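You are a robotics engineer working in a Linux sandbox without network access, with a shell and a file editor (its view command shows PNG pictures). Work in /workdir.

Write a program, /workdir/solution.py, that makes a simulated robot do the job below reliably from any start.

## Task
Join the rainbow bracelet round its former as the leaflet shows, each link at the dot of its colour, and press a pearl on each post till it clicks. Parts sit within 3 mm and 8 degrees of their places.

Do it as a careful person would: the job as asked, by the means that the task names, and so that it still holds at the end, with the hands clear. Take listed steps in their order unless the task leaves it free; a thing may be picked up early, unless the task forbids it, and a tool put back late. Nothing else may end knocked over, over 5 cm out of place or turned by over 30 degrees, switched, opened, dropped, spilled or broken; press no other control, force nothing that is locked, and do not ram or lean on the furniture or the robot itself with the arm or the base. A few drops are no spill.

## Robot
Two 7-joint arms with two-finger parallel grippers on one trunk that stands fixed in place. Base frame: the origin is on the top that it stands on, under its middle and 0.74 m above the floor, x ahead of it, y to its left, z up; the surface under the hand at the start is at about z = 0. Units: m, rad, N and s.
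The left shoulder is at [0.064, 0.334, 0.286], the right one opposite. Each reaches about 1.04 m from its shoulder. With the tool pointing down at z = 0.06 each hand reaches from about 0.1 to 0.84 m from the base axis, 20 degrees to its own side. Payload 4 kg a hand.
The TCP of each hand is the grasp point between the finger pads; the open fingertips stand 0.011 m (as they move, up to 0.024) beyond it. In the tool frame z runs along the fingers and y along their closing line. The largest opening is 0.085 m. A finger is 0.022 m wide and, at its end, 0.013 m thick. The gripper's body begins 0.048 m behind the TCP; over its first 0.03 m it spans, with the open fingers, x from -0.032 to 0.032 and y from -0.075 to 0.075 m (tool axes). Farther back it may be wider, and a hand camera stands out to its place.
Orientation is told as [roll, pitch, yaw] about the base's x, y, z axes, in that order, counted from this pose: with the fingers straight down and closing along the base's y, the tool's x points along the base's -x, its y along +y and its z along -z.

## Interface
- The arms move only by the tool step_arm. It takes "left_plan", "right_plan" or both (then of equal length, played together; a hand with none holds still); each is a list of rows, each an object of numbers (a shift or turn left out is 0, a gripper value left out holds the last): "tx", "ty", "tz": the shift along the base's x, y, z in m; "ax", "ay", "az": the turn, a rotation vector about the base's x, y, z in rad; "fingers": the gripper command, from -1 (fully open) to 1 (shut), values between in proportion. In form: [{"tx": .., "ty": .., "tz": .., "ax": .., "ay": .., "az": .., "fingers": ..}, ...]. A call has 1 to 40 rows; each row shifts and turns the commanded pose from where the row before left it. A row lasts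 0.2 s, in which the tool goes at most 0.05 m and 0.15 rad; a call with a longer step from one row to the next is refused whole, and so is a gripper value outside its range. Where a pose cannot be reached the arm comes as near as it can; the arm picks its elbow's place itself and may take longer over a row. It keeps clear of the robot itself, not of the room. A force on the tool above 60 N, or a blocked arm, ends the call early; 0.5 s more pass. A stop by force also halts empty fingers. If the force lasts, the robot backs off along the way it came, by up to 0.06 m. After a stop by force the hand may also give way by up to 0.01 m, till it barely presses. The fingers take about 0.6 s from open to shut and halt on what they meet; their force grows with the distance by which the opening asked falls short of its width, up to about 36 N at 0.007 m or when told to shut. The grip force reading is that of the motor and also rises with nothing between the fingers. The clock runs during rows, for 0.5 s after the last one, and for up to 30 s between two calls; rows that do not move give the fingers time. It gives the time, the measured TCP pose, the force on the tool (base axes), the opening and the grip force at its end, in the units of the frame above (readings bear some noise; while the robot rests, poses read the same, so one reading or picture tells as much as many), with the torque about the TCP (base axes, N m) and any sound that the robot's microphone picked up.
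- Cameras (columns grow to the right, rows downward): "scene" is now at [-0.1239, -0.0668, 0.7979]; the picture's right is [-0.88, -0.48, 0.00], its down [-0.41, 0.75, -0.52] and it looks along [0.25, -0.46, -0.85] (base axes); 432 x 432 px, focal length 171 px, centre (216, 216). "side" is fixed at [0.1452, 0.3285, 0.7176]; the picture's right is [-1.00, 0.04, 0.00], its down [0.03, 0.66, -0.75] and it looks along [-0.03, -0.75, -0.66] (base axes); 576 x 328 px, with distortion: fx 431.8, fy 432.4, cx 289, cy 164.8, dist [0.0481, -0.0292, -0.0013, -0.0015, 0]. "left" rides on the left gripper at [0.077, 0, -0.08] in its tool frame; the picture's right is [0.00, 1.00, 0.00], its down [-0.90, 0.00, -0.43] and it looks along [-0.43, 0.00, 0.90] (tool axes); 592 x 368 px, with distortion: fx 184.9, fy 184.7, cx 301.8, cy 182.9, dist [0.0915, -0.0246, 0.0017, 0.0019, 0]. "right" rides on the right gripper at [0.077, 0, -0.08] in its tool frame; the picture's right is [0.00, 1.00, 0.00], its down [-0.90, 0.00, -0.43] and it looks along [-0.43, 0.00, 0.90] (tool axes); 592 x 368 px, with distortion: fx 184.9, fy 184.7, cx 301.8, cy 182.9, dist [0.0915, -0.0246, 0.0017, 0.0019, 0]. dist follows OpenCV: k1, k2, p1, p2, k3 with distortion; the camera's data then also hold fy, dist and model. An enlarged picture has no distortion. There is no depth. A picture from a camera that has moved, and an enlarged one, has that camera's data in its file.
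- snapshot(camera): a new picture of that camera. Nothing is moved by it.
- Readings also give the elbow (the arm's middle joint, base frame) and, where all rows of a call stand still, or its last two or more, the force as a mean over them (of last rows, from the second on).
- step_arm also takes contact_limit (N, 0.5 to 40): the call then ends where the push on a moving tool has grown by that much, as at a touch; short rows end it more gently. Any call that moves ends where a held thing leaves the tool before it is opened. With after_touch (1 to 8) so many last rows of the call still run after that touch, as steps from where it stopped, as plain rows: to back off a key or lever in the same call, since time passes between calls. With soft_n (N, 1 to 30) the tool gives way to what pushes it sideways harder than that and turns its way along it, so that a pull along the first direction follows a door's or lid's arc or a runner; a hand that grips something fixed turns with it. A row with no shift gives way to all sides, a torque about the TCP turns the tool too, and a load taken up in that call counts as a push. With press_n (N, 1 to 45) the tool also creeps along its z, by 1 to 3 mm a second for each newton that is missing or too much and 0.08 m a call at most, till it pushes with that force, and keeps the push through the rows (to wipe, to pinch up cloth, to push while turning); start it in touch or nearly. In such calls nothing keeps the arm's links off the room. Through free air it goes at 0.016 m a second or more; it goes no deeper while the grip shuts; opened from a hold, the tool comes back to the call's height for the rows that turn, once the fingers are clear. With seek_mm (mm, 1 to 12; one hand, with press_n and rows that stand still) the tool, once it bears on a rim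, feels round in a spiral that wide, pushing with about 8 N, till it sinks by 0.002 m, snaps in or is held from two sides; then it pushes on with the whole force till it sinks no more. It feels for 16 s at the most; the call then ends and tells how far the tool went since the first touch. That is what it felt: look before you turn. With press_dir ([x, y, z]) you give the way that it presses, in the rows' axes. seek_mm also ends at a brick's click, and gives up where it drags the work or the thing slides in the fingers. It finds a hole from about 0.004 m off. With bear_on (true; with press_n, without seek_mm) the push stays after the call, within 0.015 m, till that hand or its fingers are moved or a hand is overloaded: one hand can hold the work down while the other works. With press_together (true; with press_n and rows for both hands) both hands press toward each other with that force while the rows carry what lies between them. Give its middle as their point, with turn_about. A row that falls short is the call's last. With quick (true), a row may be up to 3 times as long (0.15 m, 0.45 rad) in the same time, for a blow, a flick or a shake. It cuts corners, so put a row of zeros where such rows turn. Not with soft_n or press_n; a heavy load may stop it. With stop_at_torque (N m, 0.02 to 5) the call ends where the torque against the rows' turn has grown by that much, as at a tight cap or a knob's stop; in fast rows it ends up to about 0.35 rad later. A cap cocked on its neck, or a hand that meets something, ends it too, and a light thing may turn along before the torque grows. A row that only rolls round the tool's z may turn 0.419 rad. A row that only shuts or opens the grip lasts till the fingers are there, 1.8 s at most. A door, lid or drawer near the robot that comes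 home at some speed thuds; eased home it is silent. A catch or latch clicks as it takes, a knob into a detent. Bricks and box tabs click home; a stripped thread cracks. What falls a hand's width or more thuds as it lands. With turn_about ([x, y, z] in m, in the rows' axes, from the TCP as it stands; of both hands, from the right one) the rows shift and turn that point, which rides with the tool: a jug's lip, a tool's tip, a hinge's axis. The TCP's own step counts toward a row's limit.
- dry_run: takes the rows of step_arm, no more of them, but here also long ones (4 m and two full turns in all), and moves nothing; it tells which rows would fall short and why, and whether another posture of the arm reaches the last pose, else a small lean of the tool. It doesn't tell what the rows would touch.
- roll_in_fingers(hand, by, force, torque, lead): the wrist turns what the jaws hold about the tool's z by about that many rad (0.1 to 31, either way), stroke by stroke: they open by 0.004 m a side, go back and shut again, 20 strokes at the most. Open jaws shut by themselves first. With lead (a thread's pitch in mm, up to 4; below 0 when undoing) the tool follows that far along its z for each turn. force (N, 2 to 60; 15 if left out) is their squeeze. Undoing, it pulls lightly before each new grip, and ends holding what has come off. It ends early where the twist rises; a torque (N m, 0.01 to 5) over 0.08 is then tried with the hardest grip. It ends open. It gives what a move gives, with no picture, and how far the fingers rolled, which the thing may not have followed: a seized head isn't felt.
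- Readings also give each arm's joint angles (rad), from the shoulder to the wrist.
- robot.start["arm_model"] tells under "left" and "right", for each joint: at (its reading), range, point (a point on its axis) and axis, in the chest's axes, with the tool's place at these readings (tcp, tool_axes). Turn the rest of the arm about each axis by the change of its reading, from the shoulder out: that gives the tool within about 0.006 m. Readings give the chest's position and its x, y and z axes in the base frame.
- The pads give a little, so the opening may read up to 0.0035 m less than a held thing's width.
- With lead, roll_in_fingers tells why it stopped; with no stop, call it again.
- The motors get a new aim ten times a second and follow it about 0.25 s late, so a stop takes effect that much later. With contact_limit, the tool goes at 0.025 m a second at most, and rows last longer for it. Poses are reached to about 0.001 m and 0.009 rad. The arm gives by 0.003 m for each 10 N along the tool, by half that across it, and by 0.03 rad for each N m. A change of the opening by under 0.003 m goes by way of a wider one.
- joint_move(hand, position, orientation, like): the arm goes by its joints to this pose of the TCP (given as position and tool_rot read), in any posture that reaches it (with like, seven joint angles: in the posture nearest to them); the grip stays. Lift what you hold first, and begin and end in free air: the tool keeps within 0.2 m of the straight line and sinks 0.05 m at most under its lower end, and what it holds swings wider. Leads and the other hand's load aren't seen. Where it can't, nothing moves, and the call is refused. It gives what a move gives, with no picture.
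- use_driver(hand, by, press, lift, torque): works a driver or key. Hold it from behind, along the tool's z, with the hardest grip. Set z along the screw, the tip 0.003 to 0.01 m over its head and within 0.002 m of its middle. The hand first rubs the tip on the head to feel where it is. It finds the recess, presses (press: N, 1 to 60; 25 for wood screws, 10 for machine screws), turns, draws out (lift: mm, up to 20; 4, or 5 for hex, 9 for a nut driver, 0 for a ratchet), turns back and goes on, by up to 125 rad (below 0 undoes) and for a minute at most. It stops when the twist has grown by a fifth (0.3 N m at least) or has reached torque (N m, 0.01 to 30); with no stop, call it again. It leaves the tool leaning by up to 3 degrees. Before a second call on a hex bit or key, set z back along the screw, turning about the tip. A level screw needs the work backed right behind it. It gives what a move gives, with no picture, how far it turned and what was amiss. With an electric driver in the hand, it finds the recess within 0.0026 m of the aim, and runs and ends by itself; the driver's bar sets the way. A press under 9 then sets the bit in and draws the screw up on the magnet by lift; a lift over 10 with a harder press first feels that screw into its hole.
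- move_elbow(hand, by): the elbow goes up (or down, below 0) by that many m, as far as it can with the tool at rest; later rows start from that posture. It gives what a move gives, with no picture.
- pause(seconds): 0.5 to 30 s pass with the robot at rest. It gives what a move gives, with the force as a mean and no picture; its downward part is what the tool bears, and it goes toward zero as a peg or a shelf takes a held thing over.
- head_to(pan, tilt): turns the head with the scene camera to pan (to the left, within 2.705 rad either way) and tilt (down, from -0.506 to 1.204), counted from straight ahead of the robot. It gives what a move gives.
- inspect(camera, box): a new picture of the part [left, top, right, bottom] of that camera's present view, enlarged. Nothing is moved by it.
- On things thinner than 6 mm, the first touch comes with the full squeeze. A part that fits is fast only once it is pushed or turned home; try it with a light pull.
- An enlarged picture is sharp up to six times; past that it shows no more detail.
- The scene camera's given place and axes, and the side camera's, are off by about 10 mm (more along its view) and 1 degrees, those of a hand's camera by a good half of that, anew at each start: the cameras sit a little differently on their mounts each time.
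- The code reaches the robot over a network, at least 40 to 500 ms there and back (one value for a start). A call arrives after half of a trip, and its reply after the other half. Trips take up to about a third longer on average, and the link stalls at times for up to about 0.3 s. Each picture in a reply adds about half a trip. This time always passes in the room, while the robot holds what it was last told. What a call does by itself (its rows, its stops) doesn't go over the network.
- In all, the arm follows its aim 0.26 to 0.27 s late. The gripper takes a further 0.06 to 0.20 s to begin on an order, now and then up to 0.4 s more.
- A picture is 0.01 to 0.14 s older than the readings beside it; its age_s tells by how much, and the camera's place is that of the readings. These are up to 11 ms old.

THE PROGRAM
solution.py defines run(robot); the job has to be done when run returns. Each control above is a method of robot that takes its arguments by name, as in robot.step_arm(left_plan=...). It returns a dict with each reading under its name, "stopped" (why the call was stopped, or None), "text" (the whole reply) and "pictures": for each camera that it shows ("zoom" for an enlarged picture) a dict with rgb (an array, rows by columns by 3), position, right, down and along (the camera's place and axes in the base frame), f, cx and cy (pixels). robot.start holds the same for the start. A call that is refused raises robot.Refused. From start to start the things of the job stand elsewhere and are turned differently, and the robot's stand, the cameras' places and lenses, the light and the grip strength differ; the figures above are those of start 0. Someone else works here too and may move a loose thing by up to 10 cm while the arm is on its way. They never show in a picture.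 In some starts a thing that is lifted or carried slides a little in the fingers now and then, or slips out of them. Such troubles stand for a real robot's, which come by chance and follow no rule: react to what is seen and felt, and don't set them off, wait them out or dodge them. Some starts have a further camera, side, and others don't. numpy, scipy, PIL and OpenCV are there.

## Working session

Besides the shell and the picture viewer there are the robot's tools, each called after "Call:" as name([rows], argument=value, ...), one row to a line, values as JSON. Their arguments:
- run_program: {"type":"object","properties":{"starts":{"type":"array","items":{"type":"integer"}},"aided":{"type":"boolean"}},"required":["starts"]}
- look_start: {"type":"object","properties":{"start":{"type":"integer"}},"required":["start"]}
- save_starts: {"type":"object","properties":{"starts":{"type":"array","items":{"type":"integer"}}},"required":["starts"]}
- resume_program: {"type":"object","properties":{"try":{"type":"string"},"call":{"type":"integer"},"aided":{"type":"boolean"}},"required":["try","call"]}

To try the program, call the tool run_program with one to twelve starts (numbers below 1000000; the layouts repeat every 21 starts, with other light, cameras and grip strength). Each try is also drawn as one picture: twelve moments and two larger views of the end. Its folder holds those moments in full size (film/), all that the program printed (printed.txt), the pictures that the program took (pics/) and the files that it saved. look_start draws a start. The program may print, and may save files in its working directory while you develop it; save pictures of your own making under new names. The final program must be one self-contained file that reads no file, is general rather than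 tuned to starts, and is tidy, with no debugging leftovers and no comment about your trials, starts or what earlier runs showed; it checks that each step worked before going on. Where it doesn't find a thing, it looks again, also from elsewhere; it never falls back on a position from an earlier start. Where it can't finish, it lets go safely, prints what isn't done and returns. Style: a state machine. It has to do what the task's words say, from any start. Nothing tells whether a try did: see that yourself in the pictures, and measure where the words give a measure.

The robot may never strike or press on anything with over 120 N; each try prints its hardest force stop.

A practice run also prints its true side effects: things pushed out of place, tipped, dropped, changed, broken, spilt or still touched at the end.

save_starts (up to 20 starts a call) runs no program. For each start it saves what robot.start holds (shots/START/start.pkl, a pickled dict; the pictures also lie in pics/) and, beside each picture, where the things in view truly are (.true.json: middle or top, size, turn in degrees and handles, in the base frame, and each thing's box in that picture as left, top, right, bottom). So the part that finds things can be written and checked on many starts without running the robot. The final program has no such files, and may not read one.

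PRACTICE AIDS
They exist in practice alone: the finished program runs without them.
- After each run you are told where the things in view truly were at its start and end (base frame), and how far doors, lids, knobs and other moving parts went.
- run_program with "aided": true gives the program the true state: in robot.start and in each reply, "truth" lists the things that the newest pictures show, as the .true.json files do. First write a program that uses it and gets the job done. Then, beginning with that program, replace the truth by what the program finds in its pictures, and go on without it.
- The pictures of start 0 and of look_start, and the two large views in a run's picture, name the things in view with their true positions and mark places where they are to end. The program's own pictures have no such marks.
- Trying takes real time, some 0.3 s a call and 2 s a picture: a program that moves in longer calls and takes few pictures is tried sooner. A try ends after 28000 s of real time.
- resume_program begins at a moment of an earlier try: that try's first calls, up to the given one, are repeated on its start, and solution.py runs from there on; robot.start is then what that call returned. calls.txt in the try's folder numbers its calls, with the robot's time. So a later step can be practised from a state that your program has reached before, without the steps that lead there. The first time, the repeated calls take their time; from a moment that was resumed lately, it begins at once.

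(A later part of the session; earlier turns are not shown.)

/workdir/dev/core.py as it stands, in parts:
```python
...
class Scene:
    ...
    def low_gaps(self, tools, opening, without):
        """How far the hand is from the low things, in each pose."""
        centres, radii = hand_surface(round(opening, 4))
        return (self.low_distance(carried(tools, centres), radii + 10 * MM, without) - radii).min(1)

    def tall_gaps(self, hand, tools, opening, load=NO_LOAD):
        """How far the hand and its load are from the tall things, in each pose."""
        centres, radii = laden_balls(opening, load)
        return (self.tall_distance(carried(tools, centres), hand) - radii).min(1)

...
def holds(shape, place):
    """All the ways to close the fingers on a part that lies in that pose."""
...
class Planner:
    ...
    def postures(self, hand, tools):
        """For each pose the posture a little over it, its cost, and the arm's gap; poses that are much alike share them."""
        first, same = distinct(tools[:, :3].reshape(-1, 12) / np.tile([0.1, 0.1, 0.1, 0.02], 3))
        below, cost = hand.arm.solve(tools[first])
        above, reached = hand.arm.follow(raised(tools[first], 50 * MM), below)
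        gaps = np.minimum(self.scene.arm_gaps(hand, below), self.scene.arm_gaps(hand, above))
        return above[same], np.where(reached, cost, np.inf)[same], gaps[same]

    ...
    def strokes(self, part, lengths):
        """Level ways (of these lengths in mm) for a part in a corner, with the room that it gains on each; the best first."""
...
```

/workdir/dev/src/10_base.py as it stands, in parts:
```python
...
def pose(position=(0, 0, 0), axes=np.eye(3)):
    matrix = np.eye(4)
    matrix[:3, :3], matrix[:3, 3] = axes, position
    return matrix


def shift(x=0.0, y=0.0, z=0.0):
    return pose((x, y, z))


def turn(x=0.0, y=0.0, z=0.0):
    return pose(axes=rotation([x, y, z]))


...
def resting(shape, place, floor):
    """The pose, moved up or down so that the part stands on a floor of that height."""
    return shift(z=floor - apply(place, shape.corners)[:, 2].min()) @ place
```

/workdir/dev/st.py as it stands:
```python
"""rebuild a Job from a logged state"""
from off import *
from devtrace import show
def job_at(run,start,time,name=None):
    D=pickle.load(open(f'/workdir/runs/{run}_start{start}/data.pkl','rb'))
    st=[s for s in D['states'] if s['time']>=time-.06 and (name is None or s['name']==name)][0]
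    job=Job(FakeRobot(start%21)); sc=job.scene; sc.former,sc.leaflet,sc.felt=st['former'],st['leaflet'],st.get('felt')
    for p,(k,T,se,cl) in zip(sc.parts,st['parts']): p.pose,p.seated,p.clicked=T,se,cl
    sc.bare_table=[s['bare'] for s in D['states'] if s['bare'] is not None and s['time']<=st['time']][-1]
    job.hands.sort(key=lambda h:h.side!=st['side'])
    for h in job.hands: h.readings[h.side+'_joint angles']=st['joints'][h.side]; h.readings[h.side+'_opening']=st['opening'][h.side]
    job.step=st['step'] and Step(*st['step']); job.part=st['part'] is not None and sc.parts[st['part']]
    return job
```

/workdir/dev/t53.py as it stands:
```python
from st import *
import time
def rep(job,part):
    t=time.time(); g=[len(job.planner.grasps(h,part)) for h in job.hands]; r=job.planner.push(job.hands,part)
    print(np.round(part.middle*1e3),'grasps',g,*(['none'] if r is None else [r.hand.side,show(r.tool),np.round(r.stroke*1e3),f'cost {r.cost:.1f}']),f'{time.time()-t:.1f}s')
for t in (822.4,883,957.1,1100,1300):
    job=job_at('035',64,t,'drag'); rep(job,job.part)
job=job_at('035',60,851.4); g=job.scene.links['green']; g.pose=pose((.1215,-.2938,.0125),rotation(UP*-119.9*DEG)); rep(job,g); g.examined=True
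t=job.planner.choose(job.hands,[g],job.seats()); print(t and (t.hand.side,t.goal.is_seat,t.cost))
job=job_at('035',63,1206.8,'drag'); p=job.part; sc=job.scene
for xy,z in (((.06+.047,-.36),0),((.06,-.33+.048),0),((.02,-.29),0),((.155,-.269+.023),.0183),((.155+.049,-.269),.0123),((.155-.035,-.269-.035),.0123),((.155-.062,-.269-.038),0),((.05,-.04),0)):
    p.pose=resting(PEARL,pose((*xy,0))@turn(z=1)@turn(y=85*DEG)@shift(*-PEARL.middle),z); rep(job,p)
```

```bash
cd /workdir && cat dev/src/30_hand.py; cat dev/off.py
```

```text
# ---------------------------------------------------------------- the hand

FULL_OPENING = 85.3 * MM
PAD_HALF_WIDTH, FINGER_THICKNESS = 11 * MM, 13 * MM
KEEP_OFF, LOAD_MARGIN = 8 * MM, 4.5 * MM
TOUCH_FORCE, FIRM_PUSH, HARD_PUSH = 4.0, 14.0, 25.0
LIKE_POSTURE = 0.25  # By so much a joint may differ from what was planned.
NO_LOAD = np.zeros((0, 3))
TOOL_DOWN = np.diag([-1.0, 1.0, -1.0])
CAMERA_AXES = np.array([[0, 1, 0], [-0.9025, 0, -0.4307], [-0.4307, 0, 0.9025]]).T


class Hindered(Exception):
    """A step could not be made as it was planned."""


def tip_reach(opening):
    """How far the fingertips stand beyond the TCP; their linkage swings them forward as they shut."""
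    return 11 * MM + np.sqrt((57.5 * MM) ** 2 - (37 * MM - (FULL_OPENING - opening) / 2) ** 2) - 44 * MM


def tool_axes(yaw, lean=0.0):
    """The tool pointing down, then leant about its closing line; above 0 it leans to its camera's side."""
    return rotation([0, 0, yaw]) @ TOOL_DOWN @ rotation([0, -lean, 0])


def mirrored(half):
    balls = np.vstack([half, np.array(half) * [1, -1, 1, 1]])
    balls = np.unique(balls + 0.0, axis=0)
    return balls[:, :3], balls[:, 3]


@functools.lru_cache(maxsize=64)
def hand_surface(opening):
    """The front of the hand in the tool frame, as centres and radii; the fingers are points on their surface."""
    reach = tip_reach(opening)
    fingers = [(x * PAD_HALF_WIDTH / 3, opening / 2 + y * FINGER_THICKNESS / 3, reach - back * MM, 0)
               for x in range(-3, 4) for y in range(4) for back in (0, 4, 8, 13, 19, 27, 36)
               if back == 0 or abs(x) == 3 or y in (0, 3)]
    return mirrored(fingers + [(0, opening / 2 + 0.017, reach - 0.046, 0.015), (0, opening / 4 + 0.032, -0.06, 0.024),
                               (0, 0, -0.088, 0.043), (0, 0, -0.115, 0.043), (0.08, 0, -0.09, 0.022), (0.055, 0.028, -0.145, 0.025)])


@functools.lru_cache(maxsize=64)
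def hand_balls(opening):
    """The hand and wrist as the robot keeps them off its own body, which is KEEP_OFF larger than they are."""
    y, z = opening / 2 / MM, tip_reach(opening) / MM
    half = [(x, y + 6.3, z - 6, 17.2) for x in (-5.8, 5.8)] + [(x, y + 22, -52, 16) for x in (-10, 10)]
    half += [(0, y + 12, z - 24, 20), (0, y + 31, z - 42, 16.5), (0, 0, -87, 62), (77, 0, -102, 34), (51, 28, -144, 34)]
    half += [(0, 0, back, radius) for back, radius in zip(np.linspace(-126, -310, 7), (67, 62, 58, 58, 58, 58, 66))]
    return mirrored(np.array(half) * MM)


def laden_balls(opening, load):
    """The hand's balls together with those round the load's points (tool frame)."""
    centres, radii = hand_balls(round(opening, 4))
    return np.vstack([centres, load]), np.r_[radii, np.full(len(load), LOAD_MARGIN)]


def hand_cover(tool, opening):
    """A test of which points the fingers and their linkage hide from an eye."""
    reach = tip_reach(opening)
    boxes = np.array([[[-PAD_HALF_WIDTH, opening / 2 + 0.3 * MM, reach - 0.06], [PAD_HALF_WIDTH, opening / 2 + FINGER_THICKNESS, reach]],
                      [[-0.02, opening / 2, -0.09], [0.02, opening / 2 + 0.035, reach - 0.038]],
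                      [[-0.035, 0, -0.14], [0.035, 0.06, -0.048]]])

    def hidden(points, eye):
        points, eye = apply(inverse(tool), points), apply(inverse(tool), eye)
        covered = np.zeros(len(points), bool)
        for (low, high), mirror in itertools.product(boxes, ([1, 1, 1], [1, -1, 1])):
            ray = (eye - points) * mirror + 1e-12
            a, b = (low - points * mirror) / ray, (high - points * mirror) / ray
            covered |= np.maximum(np.minimum(a, b).max(1), 0) < np.minimum(np.maximum(a, b).min(1), 1)
        return covered

    return hidden


def row_between(start, end):
    return dict(zip(("tx", "ty", "tz", "ax", "ay", "az"), np.concatenate(difference(start, end)).tolist()))


class Hand:
    """One arm with its gripper and camera. Both hands share the dict of the latest readings."""

    def __init__(self, robot, side, readings):
        self.robot, self.side, self.readings = robot, side, readings
        self.arm = Arm(robot.start["arm_model"][side], pose(readings["chest position"], np.array(readings["chest axes"]).T))
        self.lens = robot.start["pictures"][side]
        self.mount, self.calibrated = np.zeros(6), False
        self.bias = np.zeros(3)
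        self.camera_places = [apply(inverse(self.pose), self.lens["position"])]
        self.aim = self.pose
        self.grip_width = None
        self.clicked = self.settled = False

    def _read(self, name):
        return np.array(self.readings[f"{self.side}_{name}"], float)

    @property
    def pose(self):
        axes = Rotation.from_euler("xyz", self._read("tool_rot")).as_matrix() @ TOOL_DOWN
        return pose(self._read("position") + self.bias, axes)

    @property
    def joints(self):
        return self._read("joint angles")

    @property
    def opening(self):
        return float(self._read("opening"))

    @property
    def camera_on_tool(self):
        return pose(np.mean(self.camera_places, 0), CAMERA_AXES)

    def _note(self, reply, settled=False):
        self.readings.update(reply)
        self.settled = settled
        self.clicked |= any(line.startswith("heard") and "snap" in line for line in reply["text"].splitlines())
        return reply["stopped"]

    def _step(self, rows, **options):
        return self._note(self.robot.step_arm(**{f"{self.side}_plan": rows}, **options))

    def _arrive(self, goal, stopped):
        """Keep track of the commanded pose, from which rows start, and make sure of the grip."""
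        miss, spin = difference(goal, self.pose)
        arrived = not stopped and norm(miss) < 4 * MM and norm(spin) < 0.04
        self.aim = pose(goal[:3, 3] + 0.4 * miss, rotation(0.4 * spin) @ goal[:3, :3]) if arrived else self.pose
        if self.grip_width is not None and abs(self.opening - self.grip_width) > 3 * MM:
            raise Hindered("the part has slipped from its grip")
        return arrived

    def _play(self, goals, length, **options):
        steps = [self.aim]
        for goal in goals:
            steps += interpolate(steps[-1], goal, length, 0.1)
        rows, stopped = [row_between(a, b) for a, b in zip(steps, steps[1:])] + [{}], None
        while rows and not stopped:
            stopped, rows = self._step(rows[:40], **options), rows[40:]
        return self._arrive(goals[-1], stopped), stopped

    def move(self, goals, length=15 * MM):
        """Go straight from pose to pose."""
        arrived, stopped = self._play(goals, length)
        if not arrived and not stopped:
            arrived, stopped = self._play(goals[-1:], length)
        if not arrived:
            raise Hindered(stopped or "the arm fell short")

    def rise(self, height):
        self.move([shift(z=height) @ self.aim])

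    def feel(self, goals, force, length=4 * MM):
        """Go through poses till something pushes back that hard; tell whether the last was reached."""
        return self._play(goals, length, contact_limit=force)[0]

    def push_home(self):
        """Push the held pearl down till it clicks, harder if need be."""
        for force in (FIRM_PUSH, HARD_PUSH):
            if not self.clicked:
                self.feel([shift(z=-force * MM) @ self.aim], force, 2 * MM)

    def bear_down(self):
        """Push down step by step on the pearl that is touched, harder if need be; tell whether it has clicked.

        Under the load the arm also yields to the side; each step makes up for that.
        """
        self.rest()
        start, idle = self.pose[:3, 3], self._read("ft_force")[2]
        for _ in range(16):
            before, self.aim = self.aim, shift(*0.8 * (start - self.pose[:3, 3])[:2], -1.8 * MM) @ self.aim
            if self._step([row_between(before, self.aim), {}, {}, {}]):
                self.aim = self.pose
                break
            push, sunk = self._read("ft_force")[2] - idle, start[2] - self.pose[2, 3]
            if push > (FIRM_PUSH if self.clicked else HARD_PUSH) or sunk > 5 * MM:
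                break
        return self.clicked

    def swing(self, joints):
        """Go to a posture by the joints; tell whether the arm has ended in it. A way that is refused is halved."""
        goal = self.arm.forward(joints[None])[0][0]
        angles = Rotation.from_matrix(goal[:3, :3] @ TOOL_DOWN).as_euler("xyz")
        try:
            stopped = self._note(self.robot.joint_move(hand=self.side, position=(goal[:3, 3] - self.bias).tolist(),
                                                       orientation=angles.tolist(), like=joints.tolist()))
        except self.robot.Refused:
            if np.abs(joints - self.joints).max() > 2 * LIKE_POSTURE:
                return self.swing((joints + self.joints) / 2) and self.swing(joints)
            self.move([goal], 15 * MM)
        else:
            if not self._arrive(goal, stopped):
                raise Hindered(stopped or "the arm fell short")
        return np.abs(joints - self.joints).max() < LIKE_POSTURE

    def rest(self, seconds=0.5):
        self._note(self.robot.pause(seconds=seconds), settled=True)

    def open(self, opening):
        self.grip_width = None
        self._step([{"fingers": float(np.clip(1 - 2 * opening / FULL_OPENING, -1, 1))}, {}, {}])

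    def grip(self):
        self.open(0.0)
        self.grip_width, self.clicked = self.opening, False

    def look(self, point=None, span=0.0):
        """A picture; with a point, enlarged so that about span metres round it fit in its height."""
        if not self.settled:
            self.rest()
        if point is None:
            reply = self.robot.snapshot(camera=self.side)
        else:
            camera = self.pose @ self.camera_on_tool
            plain = View(dict(self.lens, **dict(zip(("right", "down", "along", "position"), camera[:3].T))), self.mount)
            reply = self.robot.inspect(camera=self.side, box=plain.box_round(point, span))
        self._note(reply, settled=True)
        view = View(reply["pictures"][self.side if point is None else "zoom"], self.mount)
        if not self.calibrated:
            self.camera_places.append(apply(inverse(self.pose), view.told[:3, 3] + self.bias))
        view.tool = view.told @ inverse(self.camera_on_tool)
        view.screens.append(hand_cover(view.tool, self.opening))
        # The pictures tell where things are, so the hand's pose is counted from its camera's.
        offset = view.tool[:3, 3] - self.pose[:3, 3]
        self.bias, self.aim = self.bias + offset, shift(*offset) @ self.aim
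        return view
"""offline scene helper"""
from core import *
import pickle
class FakeRobot:
    class Refused(Exception): pass
    def __init__(s,n): s.start=pickle.load(open(f'/workdir/shots/{n}/start.pkl','rb'))
def make(n,centre,red,seated=('red',),leaflet=None):
    job=Job(FakeRobot(n)); sc=job.scene
    sc.former=pose((*centre,DISC_HEIGHT),rotation([0,0,red*DEG]))
    sc.leaflet=leaflet if leaflet is not None else pose((centre[0]+0.2,centre[1]+0.2,0),rotation([0,0,45*DEG]))
    for c in seated: sc.links[c].pose,sc.links[c].seated=seat_of(sc.former,c),True
    return job
```

```bash
cd /workdir && cat dev/src/60_job.py
```

```text
# ---------------------------------------------------------------- the job

CLEAR_HEIGHT, OVER_PINS = 0.34, PIN_HEIGHT + 2.5 * MM
MOST_ATTEMPTS, MOST_TROUBLES = 16, 40
# Where a part is aimed on each further try to set it over its posts or pins.
TRIALS = np.array([(0, 0, 0), (0, 0, 0), *polar(0.9 * MM, np.array([0, 180, 90, 270]) * DEG)])

Step = namedtuple("Step", "name kind seat")


class Job:
    """The state machine. Each state is a method that does one thing, checks it, and returns the next state."""

    def __init__(self, robot):
        readings = dict(robot.start)
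        self.robot, self.hands = robot, [Hand(robot, side, readings) for side in ("left", "right")]
        self.scene = Scene(self.hands)
        self.planner = Planner(self.scene)
        self.lookout = Lookout(robot, self.scene, self.planner)
        self.rough_centre, self.formers = None, {}
        self.step = self.part = self.transfer = None
        self.risked = None  # The working pose that the hand is bound for, to be shunned if that goes wrong.
        self.bracelet_views = []
        self.attempts, self.troubles, self.trial = Counter(), 0, 0

    def run(self):
        state = self.get_ready
        while state:
            try:
                state = state()
            except (Hindered, self.robot.Refused) as trouble:
                print(f"{state.__name__}: {trouble}")
                self.troubles += 1
                state = self.recover if self.troubles < MOST_TROUBLES + 3 else None
        left = [step.name for step in self.open_steps()] if self.scene.former is not None else ["the former wasn't found"]
        print("Not done: " + ", ".join(left) if left else "The bracelet is finished.")

    @property
    def hand(self):
        """The hand at work; the other is parked."""
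        return self.hands[0]

    @property
    def load(self):
        return apply(self.transfer.hold.held, self.transfer.part.shape.corners[::3])

    def steps(self):
        """The leaflet's steps. Of the posts, those in the tightest corner get their pearls first."""
        former = self.scene.former
        posts = sorted(enumerate(pearl_seats(former), 1), key=lambda post: self.scene.tall_distance(post[1][:3, 3]).round(2))
        return ([Step(f"{colour} link", colour, seat_of(former, colour)) for colour in ("red", *LEAFLET_ORDER)]
                + [Step(f"pearl {number}", "pearl", seat) for number, seat in posts])

    def in_seat(self, part):
        aside, above = mismatch(part, self.scene.seat(part))
        return aside < 3 * MM and above < (6 * MM if part.shape is PEARL else 2.1 * MM) and tilt(part.pose) < UPRIGHT

    def seated_in(self, step):
        return [part for part in self.scene.known_parts
                if part.seated and part.kind == step.kind and mismatch(part, step.seat)[0] < 12 * MM]

    def open_steps(self):
        return [step for step in self.steps() if not any(part.clicked or step.kind != "pearl" for part in self.seated_in(step))]

    def loose_parts(self):
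        return [part for part in self.scene.parts if part.kind == self.step.kind and not part.seated]

    def seats(self):
        """The ways in which the part of this step can be left in its seat.

        Close by something tall, the hand gains room if the part leans away from it; let go, the part rights itself.
        """
        kind, seat = self.step.kind, self.scene.on_posts(self.step.kind, self.step.seat)
        if kind == "pearl":
            angles = np.arange(72) * 5 * DEG
            tightest = angles[self.scene.tall_distance(apply(seat, polar(0.01, angles))).argmin()]
            return ([Goal(seat @ turn(z=yaw), 0.0, 0.0, True) for yaw in YAWS]
                    + [Goal(seat @ turn(z=tightest + yaw) @ turn(x=roll, y=-askew), 4 * MM, 1 + 6 * np.hypot(roll, askew), True)
                       for yaw, roll, askew in itertools.product(*np.array([(-4, 0, 4), (-5, 0, 5), (10, 12.5, 15)]) * DEG)])
        if kind in POST_COLOURS:
            places = [resting(POST_LINK, seat @ turn(y=-askew * DEG), seat[2, 3]) for askew in (0, 5, 8)]
            gaps = self.scene.tall_distance(carried(raised(np.array(places), OVER_PINS), POST_LINK.corners)).min(1) - LOAD_MARGIN
            return [Goal(place, 0.0, 9 * tilt(place) + 3 * np.exp(-gap / (1.5 * MM)), True) for place, gap in zip(places, gaps)]
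        # Fingers on a hole link's ends have to let go over its neighbours; it then slides down the posts.
        return [Goal(seat, drop, 30 * drop, True) for drop in (0.0, 11.5 * MM)]

    def park(self, hand):
        self.planner.travel(hand, self.planner.route(hand, np.r_[PARKED, hand.joints[6]]))

    def set_fingers(self, opening):
        """Open or shut the empty fingers, where there is room for that."""
        hand = self.hand
        roomy = self.planner.roomy(hand, hand.aim, opening)
        if not np.allclose(roomy, hand.aim):
            hand.move([roomy], 8 * MM)
        hand.open(opening)

    def bring_fingertips(self, tool, joints):
        """Bring the shut fingers to just over a working pose, and return that place."""
        hand, before = self.hand, shift(z=3 * MM) @ tool
        self.set_fingers(0.0)
        self.risked, self.bracelet_views = tool, []
        self.planner.travel_over(hand, tool, joints)
        if not hand.feel([shift(z=-6 * MM) @ self.planner.hover(hand, before), before], TOUCH_FORCE):
            raise Hindered("the fingertips met something on their way down")
        return before

    def measure_load(self):
        """See how the part sits in the fingers; tell whether it is seen there."""
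        hand, (_, part, hold, *_) = self.hand, self.transfer
        held = self.lookout.find_in_fingers(hand, part, hold.held)
        if held is not None:
            self.transfer, part.pose = self.transfer._replace(hold=hold._replace(held=held)), hand.pose @ held
        return held is not None

    def redirect(self, goals, spare=0.0):
        """Make the best of these goals that of the part in the fingers; tell whether one of them can be reached."""
        hand, (_, part, hold, *_) = self.hand, self.transfer
        transfer = self.planner.transfer(hand, part, [hold._replace(cost=0.0, joints=hand.joints)], goals, spare)
        self.transfer = transfer or self.transfer
        return transfer is not None

    # ---- states: getting ready

    def get_ready(self):
        """Raise both hands, find the former with the head, and park the arm that stands nearer to it."""
        for hand in self.hands:
            if hand.pose[2, 3] < CLEAR_HEIGHT:
                hand.rise(CLEAR_HEIGHT - hand.pose[2, 3])
        self.rough_centre = self.lookout.scan_for_former()
        if self.rough_centre is None:
            for hand in self.hands:
                self.park(hand)
            self.rough_centre = self.lookout.scan_for_former()
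        if self.rough_centre is None:
            return None
        self.hands.sort(key=lambda hand: -norm(hand.arm.foot - self.rough_centre))
        self.park(self.hands[1])
        return self.take_over

    def take_over(self):
        """Let the working hand measure the former, once, and see the scene as its camera does."""
        scene, hand = self.scene, self.hand
        if not hand.calibrated:
            self.formers[hand] = self.lookout.calibrate(hand, self.rough_centre)
            if not hand.calibrated:
                raise Hindered("the former's dots could not be measured")
        earlier, scene.former, self.bracelet_views = scene.former, self.formers[hand], []
        if earlier is None:
            starter = scene.links["red"]
            starter.pose, starter.seated = seat_of(scene.former, "red"), True
            return self.choose
        for part in scene.known_parts:
            part.pose = scene.former @ inverse(earlier) @ part.pose
        return self.choose

    def change_hands(self):
        self.park(self.hand)
        self.hands.reverse()
        return self.take_over

    # ---- states: moving one part

    def choose(self):
        """Plan the next move for the first step that is still open."""
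        for part in self.scene.known_parts:
            part.seated = part.seated or self.in_seat(part)
        steps = self.open_steps()
        links = [step for step in steps if step.kind != "pearl"]
        steps = [step for step in links[:1] or steps if self.attempts[step.name] < MOST_ATTEMPTS]
        if not steps or self.troubles >= MOST_TROUBLES:
            return self.check_all
        self.step = steps[0]
        self.attempts[self.step.name] += 1
        if self.seated_in(self.step):
            return self.press_on
        parts = sorted((part for part in self.loose_parts() if part.pose is not None),
                       key=lambda part: norm(part.middle - self.step.seat[:3, 3]))
        if not parts:
            return self.search
        if norm(parts[0].middle - self.scene.centre) < DISC_RADIUS and self.attempts[self.step.name] < MOST_ATTEMPTS / 2:
            del parts[1:]  # What has fallen on the former is in the way, and goes first.
        self.transfer = self.planner.choose(self.hands, parts, self.seats())
        self.part = self.transfer.part if self.transfer else parts[0]
        if self.transfer is None:
            return self.push if self.part.examined else self.examine
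        return self.approach if self.transfer.hand is self.hand else self.change_hands

    def search(self):
        self.scene.forget_loose_parts()
        self.set_fingers(FULL_OPENING)
        if not self.lookout.search(self.hand, self.loose_parts()):
            self.attempts[self.step.name] += MOST_ATTEMPTS // 2
        self.scene.note_felt()
        return self.choose

    def examine(self):
        """Look closely at where the part was last."""
        part, self.risked = self.part, None
        self.set_fingers(FULL_OPENING)
        self.lookout.examine(self.hand, part, part.middle)
        return self.search if part.pose is None else self.choose

    def approach(self):
        """Bring the open fingers over the part and see whether it still lies as planned."""
        hand, (_, part, hold, *_) = self.hand, self.transfer
        self.set_fingers(hold.grip.width + PLAY)
        self.risked = hold.tool
        self.planner.travel_over(hand, hold.tool, hold.joints)
        planned = part.pose = hold.tool @ hold.held
        found = self.lookout.find_again(hand, part)
        if found is None:
            return self.examine
        part.pose = found
        return self.pick if mismatch(part, planned)[0] < 3.5 * MM else self.choose

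    def pick(self):
        hand, (_, part, hold, *_) = self.hand, self.transfer
        tool = part.pose @ inverse(hold.held)
        if hand.feel([shift(z=-6 * MM) @ self.planner.hover(hand, tool), tool], TOUCH_FORCE):
            hand.grip()
            if -3 * MM < hand.opening - hold.grip.width < 1.5 * MM:
                self.risked, self.trial = None, 0
                hand.move(self.planner.way_out(hand, hand.aim, self.load), 8 * MM)
                return self.carry
            hand.open(hold.grip.width + PLAY)
        raise Hindered(f"the fingers did not close on the {part.kind} part as planned")

    def carry(self):
        hand, (_, _, hold, goal, joints, _) = self.hand, self.transfer
        self.risked = shift(z=goal.drop) @ goal.pose @ inverse(hold.held)
        self.planner.travel_over(hand, self.risked, joints, self.load)
        return self.align

    def align(self):
        """See how the part sits in the fingers and where the posts stand, and aim accordingly."""
        hand, scene, goal = self.hand, self.scene, self.transfer.goal
        if not self.measure_load():
            return self.let_go
        part = self.transfer.part
        if goal.is_seat and part.shape is not POST_LINK:
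            view = hand.look(scene.centre + LINK_HEIGHT * UP, 0.12)
            view.screens.append(Part(part.kind, part.pose).hides)
            self.lookout.measure_seated(self.bracelet_views + [view], [scene.links[colour] for colour in POST_COLOURS], ON_PINS)
            goal = goal._replace(pose=scene.on_posts(part.kind, goal.pose))
        return self.set_down if self.redirect([goal], LEAST_GAP) else self.replan

    def replan(self):
        """Find another goal for the part as it is held."""
        hand, part, planner = self.hand, self.part, self.planner
        if self.transfer.goal.drop and not self.transfer.goal.is_seat:
            choices = [lambda: planner.rightings(hand, part)]
        else:
            choices = [self.seats, lambda: planner.stopovers(hand, part, self.seats())]
        self.trial += 1
        if self.trial < len(TRIALS) and any(self.redirect(goals()) for goals in choices):
            return self.carry
        return self.let_go

    def set_down(self):
        """Lower the part by touch. How deep it gets tells whether it has gone over its posts or pins."""
        hand, (_, part, hold, goal, *_) = self.hand, self.transfer
        tool = shift(*TRIALS[self.trial] + goal.drop * UP) @ goal.pose @ inverse(hold.held)
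        straight = OVER_PINS if part.shape is POST_LINK else np.inf
        over, beside = self.planner.way_out(hand, tool, self.load, straight)
        way_in = [beside, over] if part.shape is POST_LINK else [shift(z=-6 * MM) @ over]
        self.bracelet_views = []
        let_fall = goal.is_seat and goal.drop
        hand.feel(way_in + [shift(z=0 if let_fall else -4 * MM - goal.drop) @ tool], TOUCH_FORCE, 2.5 * MM)
        pressed = goal.is_seat and part.shape is PEARL and not let_fall
        if hand.pose[2, 3] - tool[2, 3] < (1.8 * MM if goal.is_seat and not pressed else 4 * MM):
            if pressed:
                hand.push_home()
            return self.release
        hand.move(self.planner.way_out(hand, hand.aim, self.load, straight), 6 * MM)
        self.trial += 1
        return self.align if self.trial < len(TRIALS) else self.let_go

    def release(self):
        hand, (_, part, hold, goal, *_) = self.hand, self.transfer
        hand.open(hold.grip.width + PLAY)
        part.pose = self.scene.on_posts(part.kind, self.step.seat) if goal.is_seat else goal.pose
        part.seated, part.clicked, self.risked = goal.is_seat, hand.clicked, None
        hand.move(self.planner.way_out(hand, hand.aim), 6 * MM)
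        if goal.is_seat:
            return self.inspect
        part.stopovers += 1
        return self.examine if goal.drop else self.choose

    def press_on(self):
        """Press a pearl that sits loosely on its post with the shut fingertips."""
        pearl = self.seated_in(self.step)[0]
        pearl.pose = shift(z=CLICK_TRAVEL) @ self.step.seat
        hand, tool, _, joints, _ = self.planner.touch(self.hands, pearl)
        if hand is not self.hand:
            return self.change_hands
        before = self.bring_fingertips(tool, joints)
        hand.clicked = False
        for _ in range(2):
            hand.feel([shift(z=-4 * MM) @ tool], TOUCH_FORCE, 1.5 * MM)
            home = hand.bear_down()
            hand.move([before], 4 * MM)
            if home:
                break
        hand.move(self.planner.way_out(hand, before), 6 * MM)
        pearl.clicked, self.risked = True, None
        if not hand.clicked:
            self.planner.shunned.append(tool)
        return self.inspect_closely

    def push(self):
        """Push a part that can't be gripped where it lies to more room, with the shut fingertips behind it."""
        part, sweep = self.part, self.planner.push(self.hands, self.part)
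        if sweep is None:
            return self.drag
        hand, tool, stroke, joints, _ = sweep
        if hand is not self.hand:
            return self.change_hands
        self.bring_fingertips(tool, joints)
        if not hand.feel([tool, shift(*stroke) @ tool], TOUCH_FORCE, 3 * MM):
            self.planner.shunned.append(tool)
        moved = (hand.pose - tool)[:3, 3] * [1, 1, 0]
        hand.move(self.planner.way_out(hand, shift(*-2 * MM * unit(stroke)) @ hand.aim), 6 * MM)
        part.pose, self.risked = shift(*moved) @ part.pose, None
        return self.examine

    def drag(self):
        """Draw a part that can't be pushed to more room, with the shut fingertips on its top.

        The strokes begin short, since a part that rolls lags behind the fingers.
        """
        part = self.part
        hand, tool, stroke, joints, _ = self.planner.touch(self.hands, part, self.planner.strokes(part, (12, 24))[0][0])
        if hand is not self.hand:
            return self.change_hands
        before = self.bring_fingertips(tool, joints)
        for share in (0.2, 0.4, 0.7):
            hand.feel([before, shift(z=-4 * MM) @ tool], TOUCH_FORCE / 2, 1.5 * MM)
            bearing_on = shift(z=-2.5 * MM) @ hand.aim
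            hand.feel([bearing_on, shift(*share * stroke) @ bearing_on], FIRM_PUSH, 2 * MM)
            hand.rise(8 * MM)
        hand.move(self.planner.way_out(hand, hand.aim), 6 * MM)
        part.pose, self.risked = shift(*0.8 * stroke) @ part.pose, None
        return self.examine

    # ---- states: checking and recovering

    def misplaced(self, views):
        """The parts of the bracelet that these pictures don't show in their seats."""
        seated = [part for part in self.scene.parts if part.seated]
        unseen = self.lookout.measure_seated(views, seated, IN_SEAT)
        return [part for part in seated if part in unseen or not self.in_seat(part)]

    def inspect(self):
        self.bracelet_views = [self.hand.look(self.scene.centre + LINK_HEIGHT * UP, 0.12)]
        return self.inspect_closely if self.part in self.misplaced(self.bracelet_views) else self.choose

    def inspect_closely(self):
        """Look at the bracelet from two sides. What isn't in its seat counts as a loose part; a high pearl hasn't clicked."""
        hand, centre = self.hand, self.scene.centre + LINK_HEIGHT * UP
        self.set_fingers(FULL_OPENING)
        self.bracelet_views = [hand.look(centre, 0.12) for _ in self.lookout.views_round(hand, centre, (0.19, 0.19), 0.05)]
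        for part in self.misplaced(self.bracelet_views):
            print(f"the {part.kind} part isn't in its seat")
            part.pose, part.seated = None, False
        for pearl in self.scene.pearls:
            pearl.clicked &= pearl.seated and mismatch(pearl, self.scene.seat(pearl))[1] < CLICK_TRAVEL / 2
        return self.choose

    def recover(self):
        """After a step that failed: go on with what is still held, or get the fingers free and look at everything anew."""
        hand = self.hand
        hand.rest()
        if self.risked is not None:
            self.planner.shunned.append(self.risked)
            self.risked = None
        if self.scene.former is None:
            return self.get_ready
        if not hand.calibrated:
            return self.take_over
        if hand.grip_width is not None and hand.opening > 3 * MM:
            hand.grip_width = hand.opening
            hand.move(self.planner.way_out(hand, hand.aim, self.load), 6 * MM)
            return self.replan if self.measure_load() else self.let_go
        hand.grip_width = None
        hand.move(self.planner.way_out(hand, hand.aim), 6 * MM)
        self.scene.forget_loose_parts()
        return self.inspect_closely

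    def let_go(self):
        """Put whatever the fingers hold gently down on the bare table."""
        hand, (_, part, hold, *_) = self.hand, self.transfer
        part.pose = hand.pose @ hold.held
        places = [resting(part.shape, pose(spot) @ turn(z=yaw) @ shift(*-part.middle) @ part.pose, spot[2])
                  for spot in self.scene.free_spots(part) for yaw in YAWS]
        if self.redirect([Goal(place, 5 * MM, 0.0, False) for place in places], LEAST_GAP):
            tool = self.transfer.goal.pose @ inverse(hold.held)
            self.planner.travel_over(hand, tool, self.transfer.joints, self.load)
        hand.feel([shift(z=-hand.pose[2, 3]) @ hand.aim], TOUCH_FORCE, 3 * MM)
        hand.open(hand.opening + PLAY)
        return self.recover

    def check_all(self):
        """Look over the finished work once more, then take the hand away."""
        before = len(self.open_steps())
        self.inspect_closely()
        if len(self.open_steps()) > before and self.troubles < MOST_TROUBLES:
            return self.choose
        next(self.lookout.views_round(self.hand, self.scene.centre, (0.4, 0.3), 0.0), None)
        return None


def run(robot):
    Job(robot).run()
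```

```bash
cd /workdir/dev && cat > t54.py <<'EOF'
from st import *
job=job_at('035',63,1206.8,'drag'); p=job.part; sc=job.scene
print([ (q.kind,None if q.pose is None else np.round(q.middle*1e3).tolist(),q.seated) for q in sc.parts])
print(sc.leaflet, sc.felt, [h.opening for h in job.hands],[h.joints for h in job.hands])
p.pose=resting(PEARL,pose((.155+.049,-.269,0))@turn(z=1)@turn(y=85*DEG)@shift(*-PEARL.middle),.0123)
print(p.middle)
print([(np.round(s*1e3),round(g,2)) for s,g in job.planner.strokes(p,(15,30,45))[:10]])
H=list(holds(p.shape,p.pose)); print(len(H))
tools=np.array([h.tool for h in H]); 
for hand in job.hands:
    print(hand.side, np.sort(sc.tall_gaps(hand,tools,.021))[::-1][:5], np.sort(sc.low_gaps(tools,.021,p))[::-1][:5])
    print(job.planner.postures(hand,tools)[1:])
EOF
python3 t54.py; python3 t53.py
```

```text
[('red', [180.0, -245.0, 22.0], True), ('orange', [188.0, -278.0, 23.0], True), ('yellow', [165.0, -301.0, 23.0], True), ('green', [132.0, -293.0, 22.0], True), ('blue', [124.0, -261.0, 22.0], True), ('purple', [148.0, -236.0, 22.0], True), ('pearl', [131.0, -244.0, 39.0], True), ('pearl', [161.0, -117.0, 10.0], np.False_), ('pearl', [147.0, -304.0, 39.0], True), ('pearl', [121.0, -278.0, 39.0], True), ('pearl', [338.0, -183.0, 6.0], np.False_), ('pearl', [164.0, -234.0, 26.0], np.False_)]
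[[ 0.45315662 -0.89143092  0.          0.31777592]
 [ 0.89143092  0.45315662  0.         -0.10070341]
 [ 0.          0.          1.          0.        ]
 [ 0.          0.          0.          1.        ]] None [0.0852, 0.0847] [array([ 1.21 ,  1.119, -0.007,  0.653, -0.213,  1.642,  2.464]), array([-2.19 ,  0.504,  0.012,  1.492, -0.007,  1.108,  2.728])]
[ 0.204    -0.269     0.019066]
[(array([30.,  0.,  0.]), np.float64(0.22)), (array([29.,  8.,  0.]), np.float64(0.22)), (array([26., 15.,  0.]), np.float64(0.22)), (array([21., 21.,  0.]), np.float64(0.22)), (array([ 21., -21.,   0.]), np.float64(0.22)), (array([ 26., -15.,   0.]), np.float64(0.22)), (array([29., -8.,  0.]), np.float64(0.22)), (array([45.,  0.,  0.]), np.float64(0.22)), (array([43., 12.,  0.]), np.float64(0.22)), (array([39., 22.,  0.]), np.float64(0.22))]
168
left [0.07737436 0.07558854 0.07431431 0.07380718 0.07180528] [-0.0038463  -0.0038463  -0.00388345 -0.00388345 -0.00397168]
(array([0.67884842, 0.67884842, 0.67261306, 0.67884842, 0.67884842,
       0.67884842, 0.16149205, 0.16149205, 0.16167434, 0.16149205,
       0.16149205, 0.16149205, 0.13730168, 0.13730168, 0.13730168,
       0.13730168, 0.13730168, 0.13730168, 0.09279539, 0.09279539,
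       0.09279539, 0.09279539, 0.09279539, 0.09279539, 0.0604011 ,
       0.0604011 , 0.0604011 , 0.0604011 , 0.0604011 , 0.0604011 ,
       0.03518514, 0.03518514, 0.03518514, 0.03518514, 0.0340607 ,
       0.03593509, 0.0340607 , 0.03593509, 0.01304024, 0.01304024,
       0.01295928, 0.01304024, 0.01295928, 0.01304024, 0.01295928,
       0.01304024, 0.01525867, 0.01525867, 0.01525867, 0.01525867,
       0.01525867, 0.01546112, 0.01525867, 0.01546112, 0.02257235,
       0.02257235, 0.02257235, 0.02257235, 0.02268393, 0.02268393,
              inf,        inf,        inf,        inf,        inf,
              inf,        inf,        inf,        inf,        inf,
              inf,        inf,        inf,        inf,        inf,
              inf,        inf,        inf,        inf,        inf,
              inf,        inf,        inf,        inf,        inf,
              inf,        inf,        inf,        inf,        inf,
              inf,        inf,        inf,        inf,        inf,
              inf,        inf,        inf,        inf,        inf,
              inf,        inf,        inf,        inf,        inf,
              inf,        inf,        inf, 0.03017233, 0.03017233,
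       0.03017233, 0.03017233, 0.03104624, 0.03104624, 0.02534748,
       0.02534748, 0.02534748, 0.02534748, 0.02381856, 0.02534748,
       0.02381856, 0.02534748, 0.01749754, 0.01749754, 0.01749754,
       0.01742788, 0.01749754, 0.01742788, 0.01749754, 0.01742788,
       0.03410421, 0.03410421, 0.03410421, 0.03410421, 0.03385019,
       0.03418379, 0.03385019, 0.03418379, 0.08129957, 0.08129957,
       0.08129957, 0.08129957, 0.08129957, 0.08129957, 0.09500338,
       0.09500338, 0.09500338, 0.09500338, 0.09500338, 0.09500338,
       0.13676625, 0.13676625, 0.13676625, 0.13676625, 0.13676625,
       0.13676625, 0.15787248, 0.15787248, 0.15787248, 0.15796674,
       0.15787248, 0.15787248, 0.16866891, 0.16866891, 0.16866891,
       0.16901088, 0.16866891, 0.16866891]), array([-0.05124738, -0.05124738, -0.04947469, -0.05124738, -0.05124738,
       -0.05124738, -0.000986  , -0.000986  ,  0.00078663, -0.000986  ,
       -0.000986  , -0.000986  ,  0.05311184,  0.05311184,  0.05311184,
        0.05311184,  0.05311184,  0.05311184,  0.06942822,  0.06942822,
        0.06942822,  0.06942822,  0.06942822,  0.06942822,  0.06942819,
        0.06942819,  0.06942819,  0.06942819,  0.06942819,  0.06942819,
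        0.06942829,  0.06942829,  0.06942829,  0.06942829,  0.06942824,
        0.06942835,  0.06942824,  0.06942835,  0.04870274,  0.04870274,
        0.04717059,  0.04870274,  0.04717059,  0.04870274,  0.04717059,
        0.04870274,  0.00841143,  0.00841143,  0.00841143,  0.00841143,
        0.00841143,  0.01400744,  0.00841143,  0.01400744, -0.01863   ,
       -0.01863   , -0.01863   , -0.01863   , -0.0166502 , -0.0166502 ,
       -0.06091549, -0.06091549, -0.06091549, -0.06091549, -0.06091549,
       -0.06091549, -0.05898335, -0.05898335, -0.05898335, -0.05898335,
       -0.05898335, -0.05898335, -0.09361938, -0.09361938, -0.09361938,
       -0.09361938, -0.09361938, -0.09361938, -0.16743686, -0.16743686,
       -0.16743686, -0.16743686, -0.16743686, -0.16743686, -0.14752265,
       -0.14752265, -0.14752265, -0.14752265, -0.14752265, -0.14752265,
       -0.04309498, -0.04309498, -0.04309498, -0.04309498, -0.04309498,
       -0.04309498, -0.05754683, -0.05754683, -0.05754683, -0.05754683,
       -0.05754683, -0.05754683, -0.0602108 , -0.0602108 , -0.0602108 ,
       -0.0602108 , -0.0602108 , -0.0602108 , -0.01854731, -0.01854731,
       -0.01854731, -0.01854731, -0.01657136, -0.01657136,  0.00845581,
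        0.00845581,  0.00845581,  0.00845581,  0.01404677,  0.00845581,
        0.01404677,  0.00845581,  0.04872046,  0.04872046,  0.04872046,
        0.04718916,  0.04872046,  0.04718916,  0.04872046,  0.04718916,
        0.06942826,  0.06942826,  0.06942826,  0.06942826,  0.06942829,
        0.06942825,  0.06942829,  0.06942825,  0.06942833,  0.06942833,
        0.06942833,  0.06942833,  0.06942833,  0.06942833,  0.0694282 ,
        0.0694282 ,  0.0694282 ,  0.0694282 ,  0.0694282 ,  0.0694282 ,
        0.05317631,  0.05317631,  0.05317631,  0.05317631,  0.05317631,
        0.05317631, -0.00092452, -0.00092452, -0.00092452,  0.00084811,
       -0.00092452, -0.00092452, -0.05118879, -0.05118879, -0.05118879,
       -0.04941605, -0.05118879, -0.05118879]))
right [0.07737436 0.07558854 0.07431431 0.07380718 0.07180528] [-0.0038463  -0.0038463  -0.00388345 -0.00388345 -0.00397168]
(array([0.43053905, 0.43053905, 0.42924054, 0.43053905, 0.43053905,
       0.43053905, 0.41814697, 0.41814697, 0.4167665 , 0.41814697,
       0.41814697, 0.41814697, 0.77946811, 0.77946811, 0.77946811,
       0.77946811, 0.77946811, 0.77946811, 1.15918068, 1.15918068,
       1.15918068, 1.15918068, 1.15918068, 1.15918068, 1.6859512 ,
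       1.6859512 , 1.6859512 , 1.6859512 , 1.6859512 , 1.6859512 ,
              inf,        inf,        inf,        inf,        inf,
              inf,        inf,        inf,        inf,        inf,
              inf,        inf,        inf,        inf,        inf,
              inf,        inf,        inf,        inf,        inf,
              inf,        inf,        inf,        inf,        inf,
              inf,        inf,        inf,        inf,        inf,
              inf,        inf,        inf,        inf,        inf,
              inf,        inf,        inf,        inf,        inf,
              inf,        inf,        inf,        inf,        inf,
              inf,        inf,        inf,        inf,        inf,
              inf,        inf,        inf,        inf,        inf,
              inf,        inf,        inf,        inf,        inf,
              inf,        inf,        inf,        inf,        inf,
              inf,        inf,        inf,        inf,        inf,
              inf,        inf,        inf,        inf,        inf,
              inf,        inf,        inf,        inf,        inf,
              inf,        inf,        inf,        inf,        inf,
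              inf,        inf,        inf,        inf,        inf,
              inf,        inf,        inf,        inf,        inf,
              inf,        inf,        inf,        inf,        inf,
              inf,        inf,        inf,        inf,        inf,
              inf,        inf,        inf, 1.23071262, 1.23071262,
       1.23071262, 1.23071262, 1.23071262, 1.23071262, 0.79782518,
       0.79782518, 0.79782518, 0.79782518, 0.79782518, 0.79782518,
       0.36785035, 0.36785035, 0.36785035, 0.36785035, 0.36785035,
       0.36785035, 0.02159027, 0.02159027, 0.02159027, 0.02179962,
       0.02159027, 0.02159027, 0.02066436, 0.02066436, 0.02066436,
       0.0208302 , 0.02066436, 0.02066436]), array([-0.05108384, -0.05108384, -0.04931076, -0.05108384, -0.05108384,
       -0.05108384, -0.00075991, -0.00075991,  0.00101318, -0.00075991,
       -0.00075991, -0.00075991,  0.05340869,  0.05340869,  0.05340869,
        0.05340869,  0.05340869,  0.05340869,  0.06947334,  0.06947334,
        0.06947334,  0.06947334,  0.06947334,  0.06947334,  0.0694809 ,
        0.0694809 ,  0.0694809 ,  0.0694809 ,  0.0694809 ,  0.0694809 ,
        0.06945743,  0.06945743,  0.06945743,  0.06945743,  0.06945622,
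        0.06945809,  0.06945622,  0.06945809,  0.06944968,  0.06944968,
        0.06944949,  0.06944968,  0.06944949,  0.06944968,  0.06944949,
        0.06944968,  0.06944978,  0.06944978,  0.06944978,  0.06944978,
        0.06944978,  0.06944865,  0.06944978,  0.06944865,  0.06944481,
        0.06944481,  0.06944481,  0.06944481,  0.06944462,  0.06944462,
        0.06944913,  0.06944913,  0.06944913,  0.06944913,  0.06944913,
        0.06944913,  0.06945807,  0.06945807,  0.06945807,  0.06945807,
        0.06945807,  0.06945807,  0.06946602,  0.06946602,  0.06946602,
        0.06946602,  0.06946602,  0.06946602,  0.06899515,  0.06899515,
        0.06899515,  0.06899515,  0.06899515,  0.06899515,  0.06940165,
        0.06940165,  0.06940165,  0.06940165,  0.06940165,  0.06940165,
        0.0694892 ,  0.0694892 ,  0.0694892 ,  0.0694892 ,  0.0694892 ,
        0.0694892 ,  0.0694991 ,  0.0694991 ,  0.0694991 ,  0.0694991 ,
        0.0694991 ,  0.0694991 ,  0.06946294,  0.06946294,  0.06946294,
        0.06946294,  0.06946294,  0.06946294,  0.06954147,  0.06954147,
        0.06954147,  0.06954147,  0.06954386,  0.06954386,  0.06945614,
        0.06945614,  0.06945614,  0.06945614,  0.06945464,  0.06945614,
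        0.06945464,  0.06945614,  0.06945127,  0.06945127,  0.06945127,
        0.06945113,  0.06945127,  0.06945113,  0.06945127,  0.06945113,
        0.06945486,  0.06945486,  0.06945486,  0.06945486,  0.06945505,
        0.06945424,  0.06945505,  0.06945424,  0.06945729,  0.06945729,
        0.06945729,  0.06945729,  0.06945729,  0.06945729,  0.06946024,
        0.06946024,  0.06946024,  0.06946024,  0.06946024,  0.06946024,
        0.05317629,  0.05317629,  0.05317629,  0.05317629,  0.05317629,
        0.05317629, -0.00097837, -0.00097837, -0.00097837,  0.00079449,
       -0.00097837, -0.00097837, -0.05128304, -0.05128304, -0.05128304,
       -0.04951016, -0.05128304, -0.05128304]))
[ 103. -368.    9.] grasps [0, 0] none 1.3s
[ 103. -364.    8.] grasps [0, 0] none 1.2s
[ 103. -356.    8.] grasps [0, 0] none 1.2s
[ 101. -348.    9.] grasps [0, 0] none 1.3s
[ 100. -348.    8.] grasps [0, 0] none 1.3s
[ 120. -296.   23.] grasps [0, 0] none 0.8s
None
[ 107. -360.    7.] grasps [0, 0] none 1.2s
[  60. -282.    7.] grasps [0, 0] none 1.0s
[  20. -290.    7.] grasps [0, 0] none 1.2s
[ 155. -246.   25.] grasps [0, 0] none 1.4s
[ 204. -269.   19.] grasps [0, 0] none 3.2s
[ 120. -304.   19.] grasps [0, 0] none 1.4s
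[  93. -307.    7.] grasps [0, 0] none 1.2s
[ 50. -40.   7.] grasps [0, 0] none 1.3s
```

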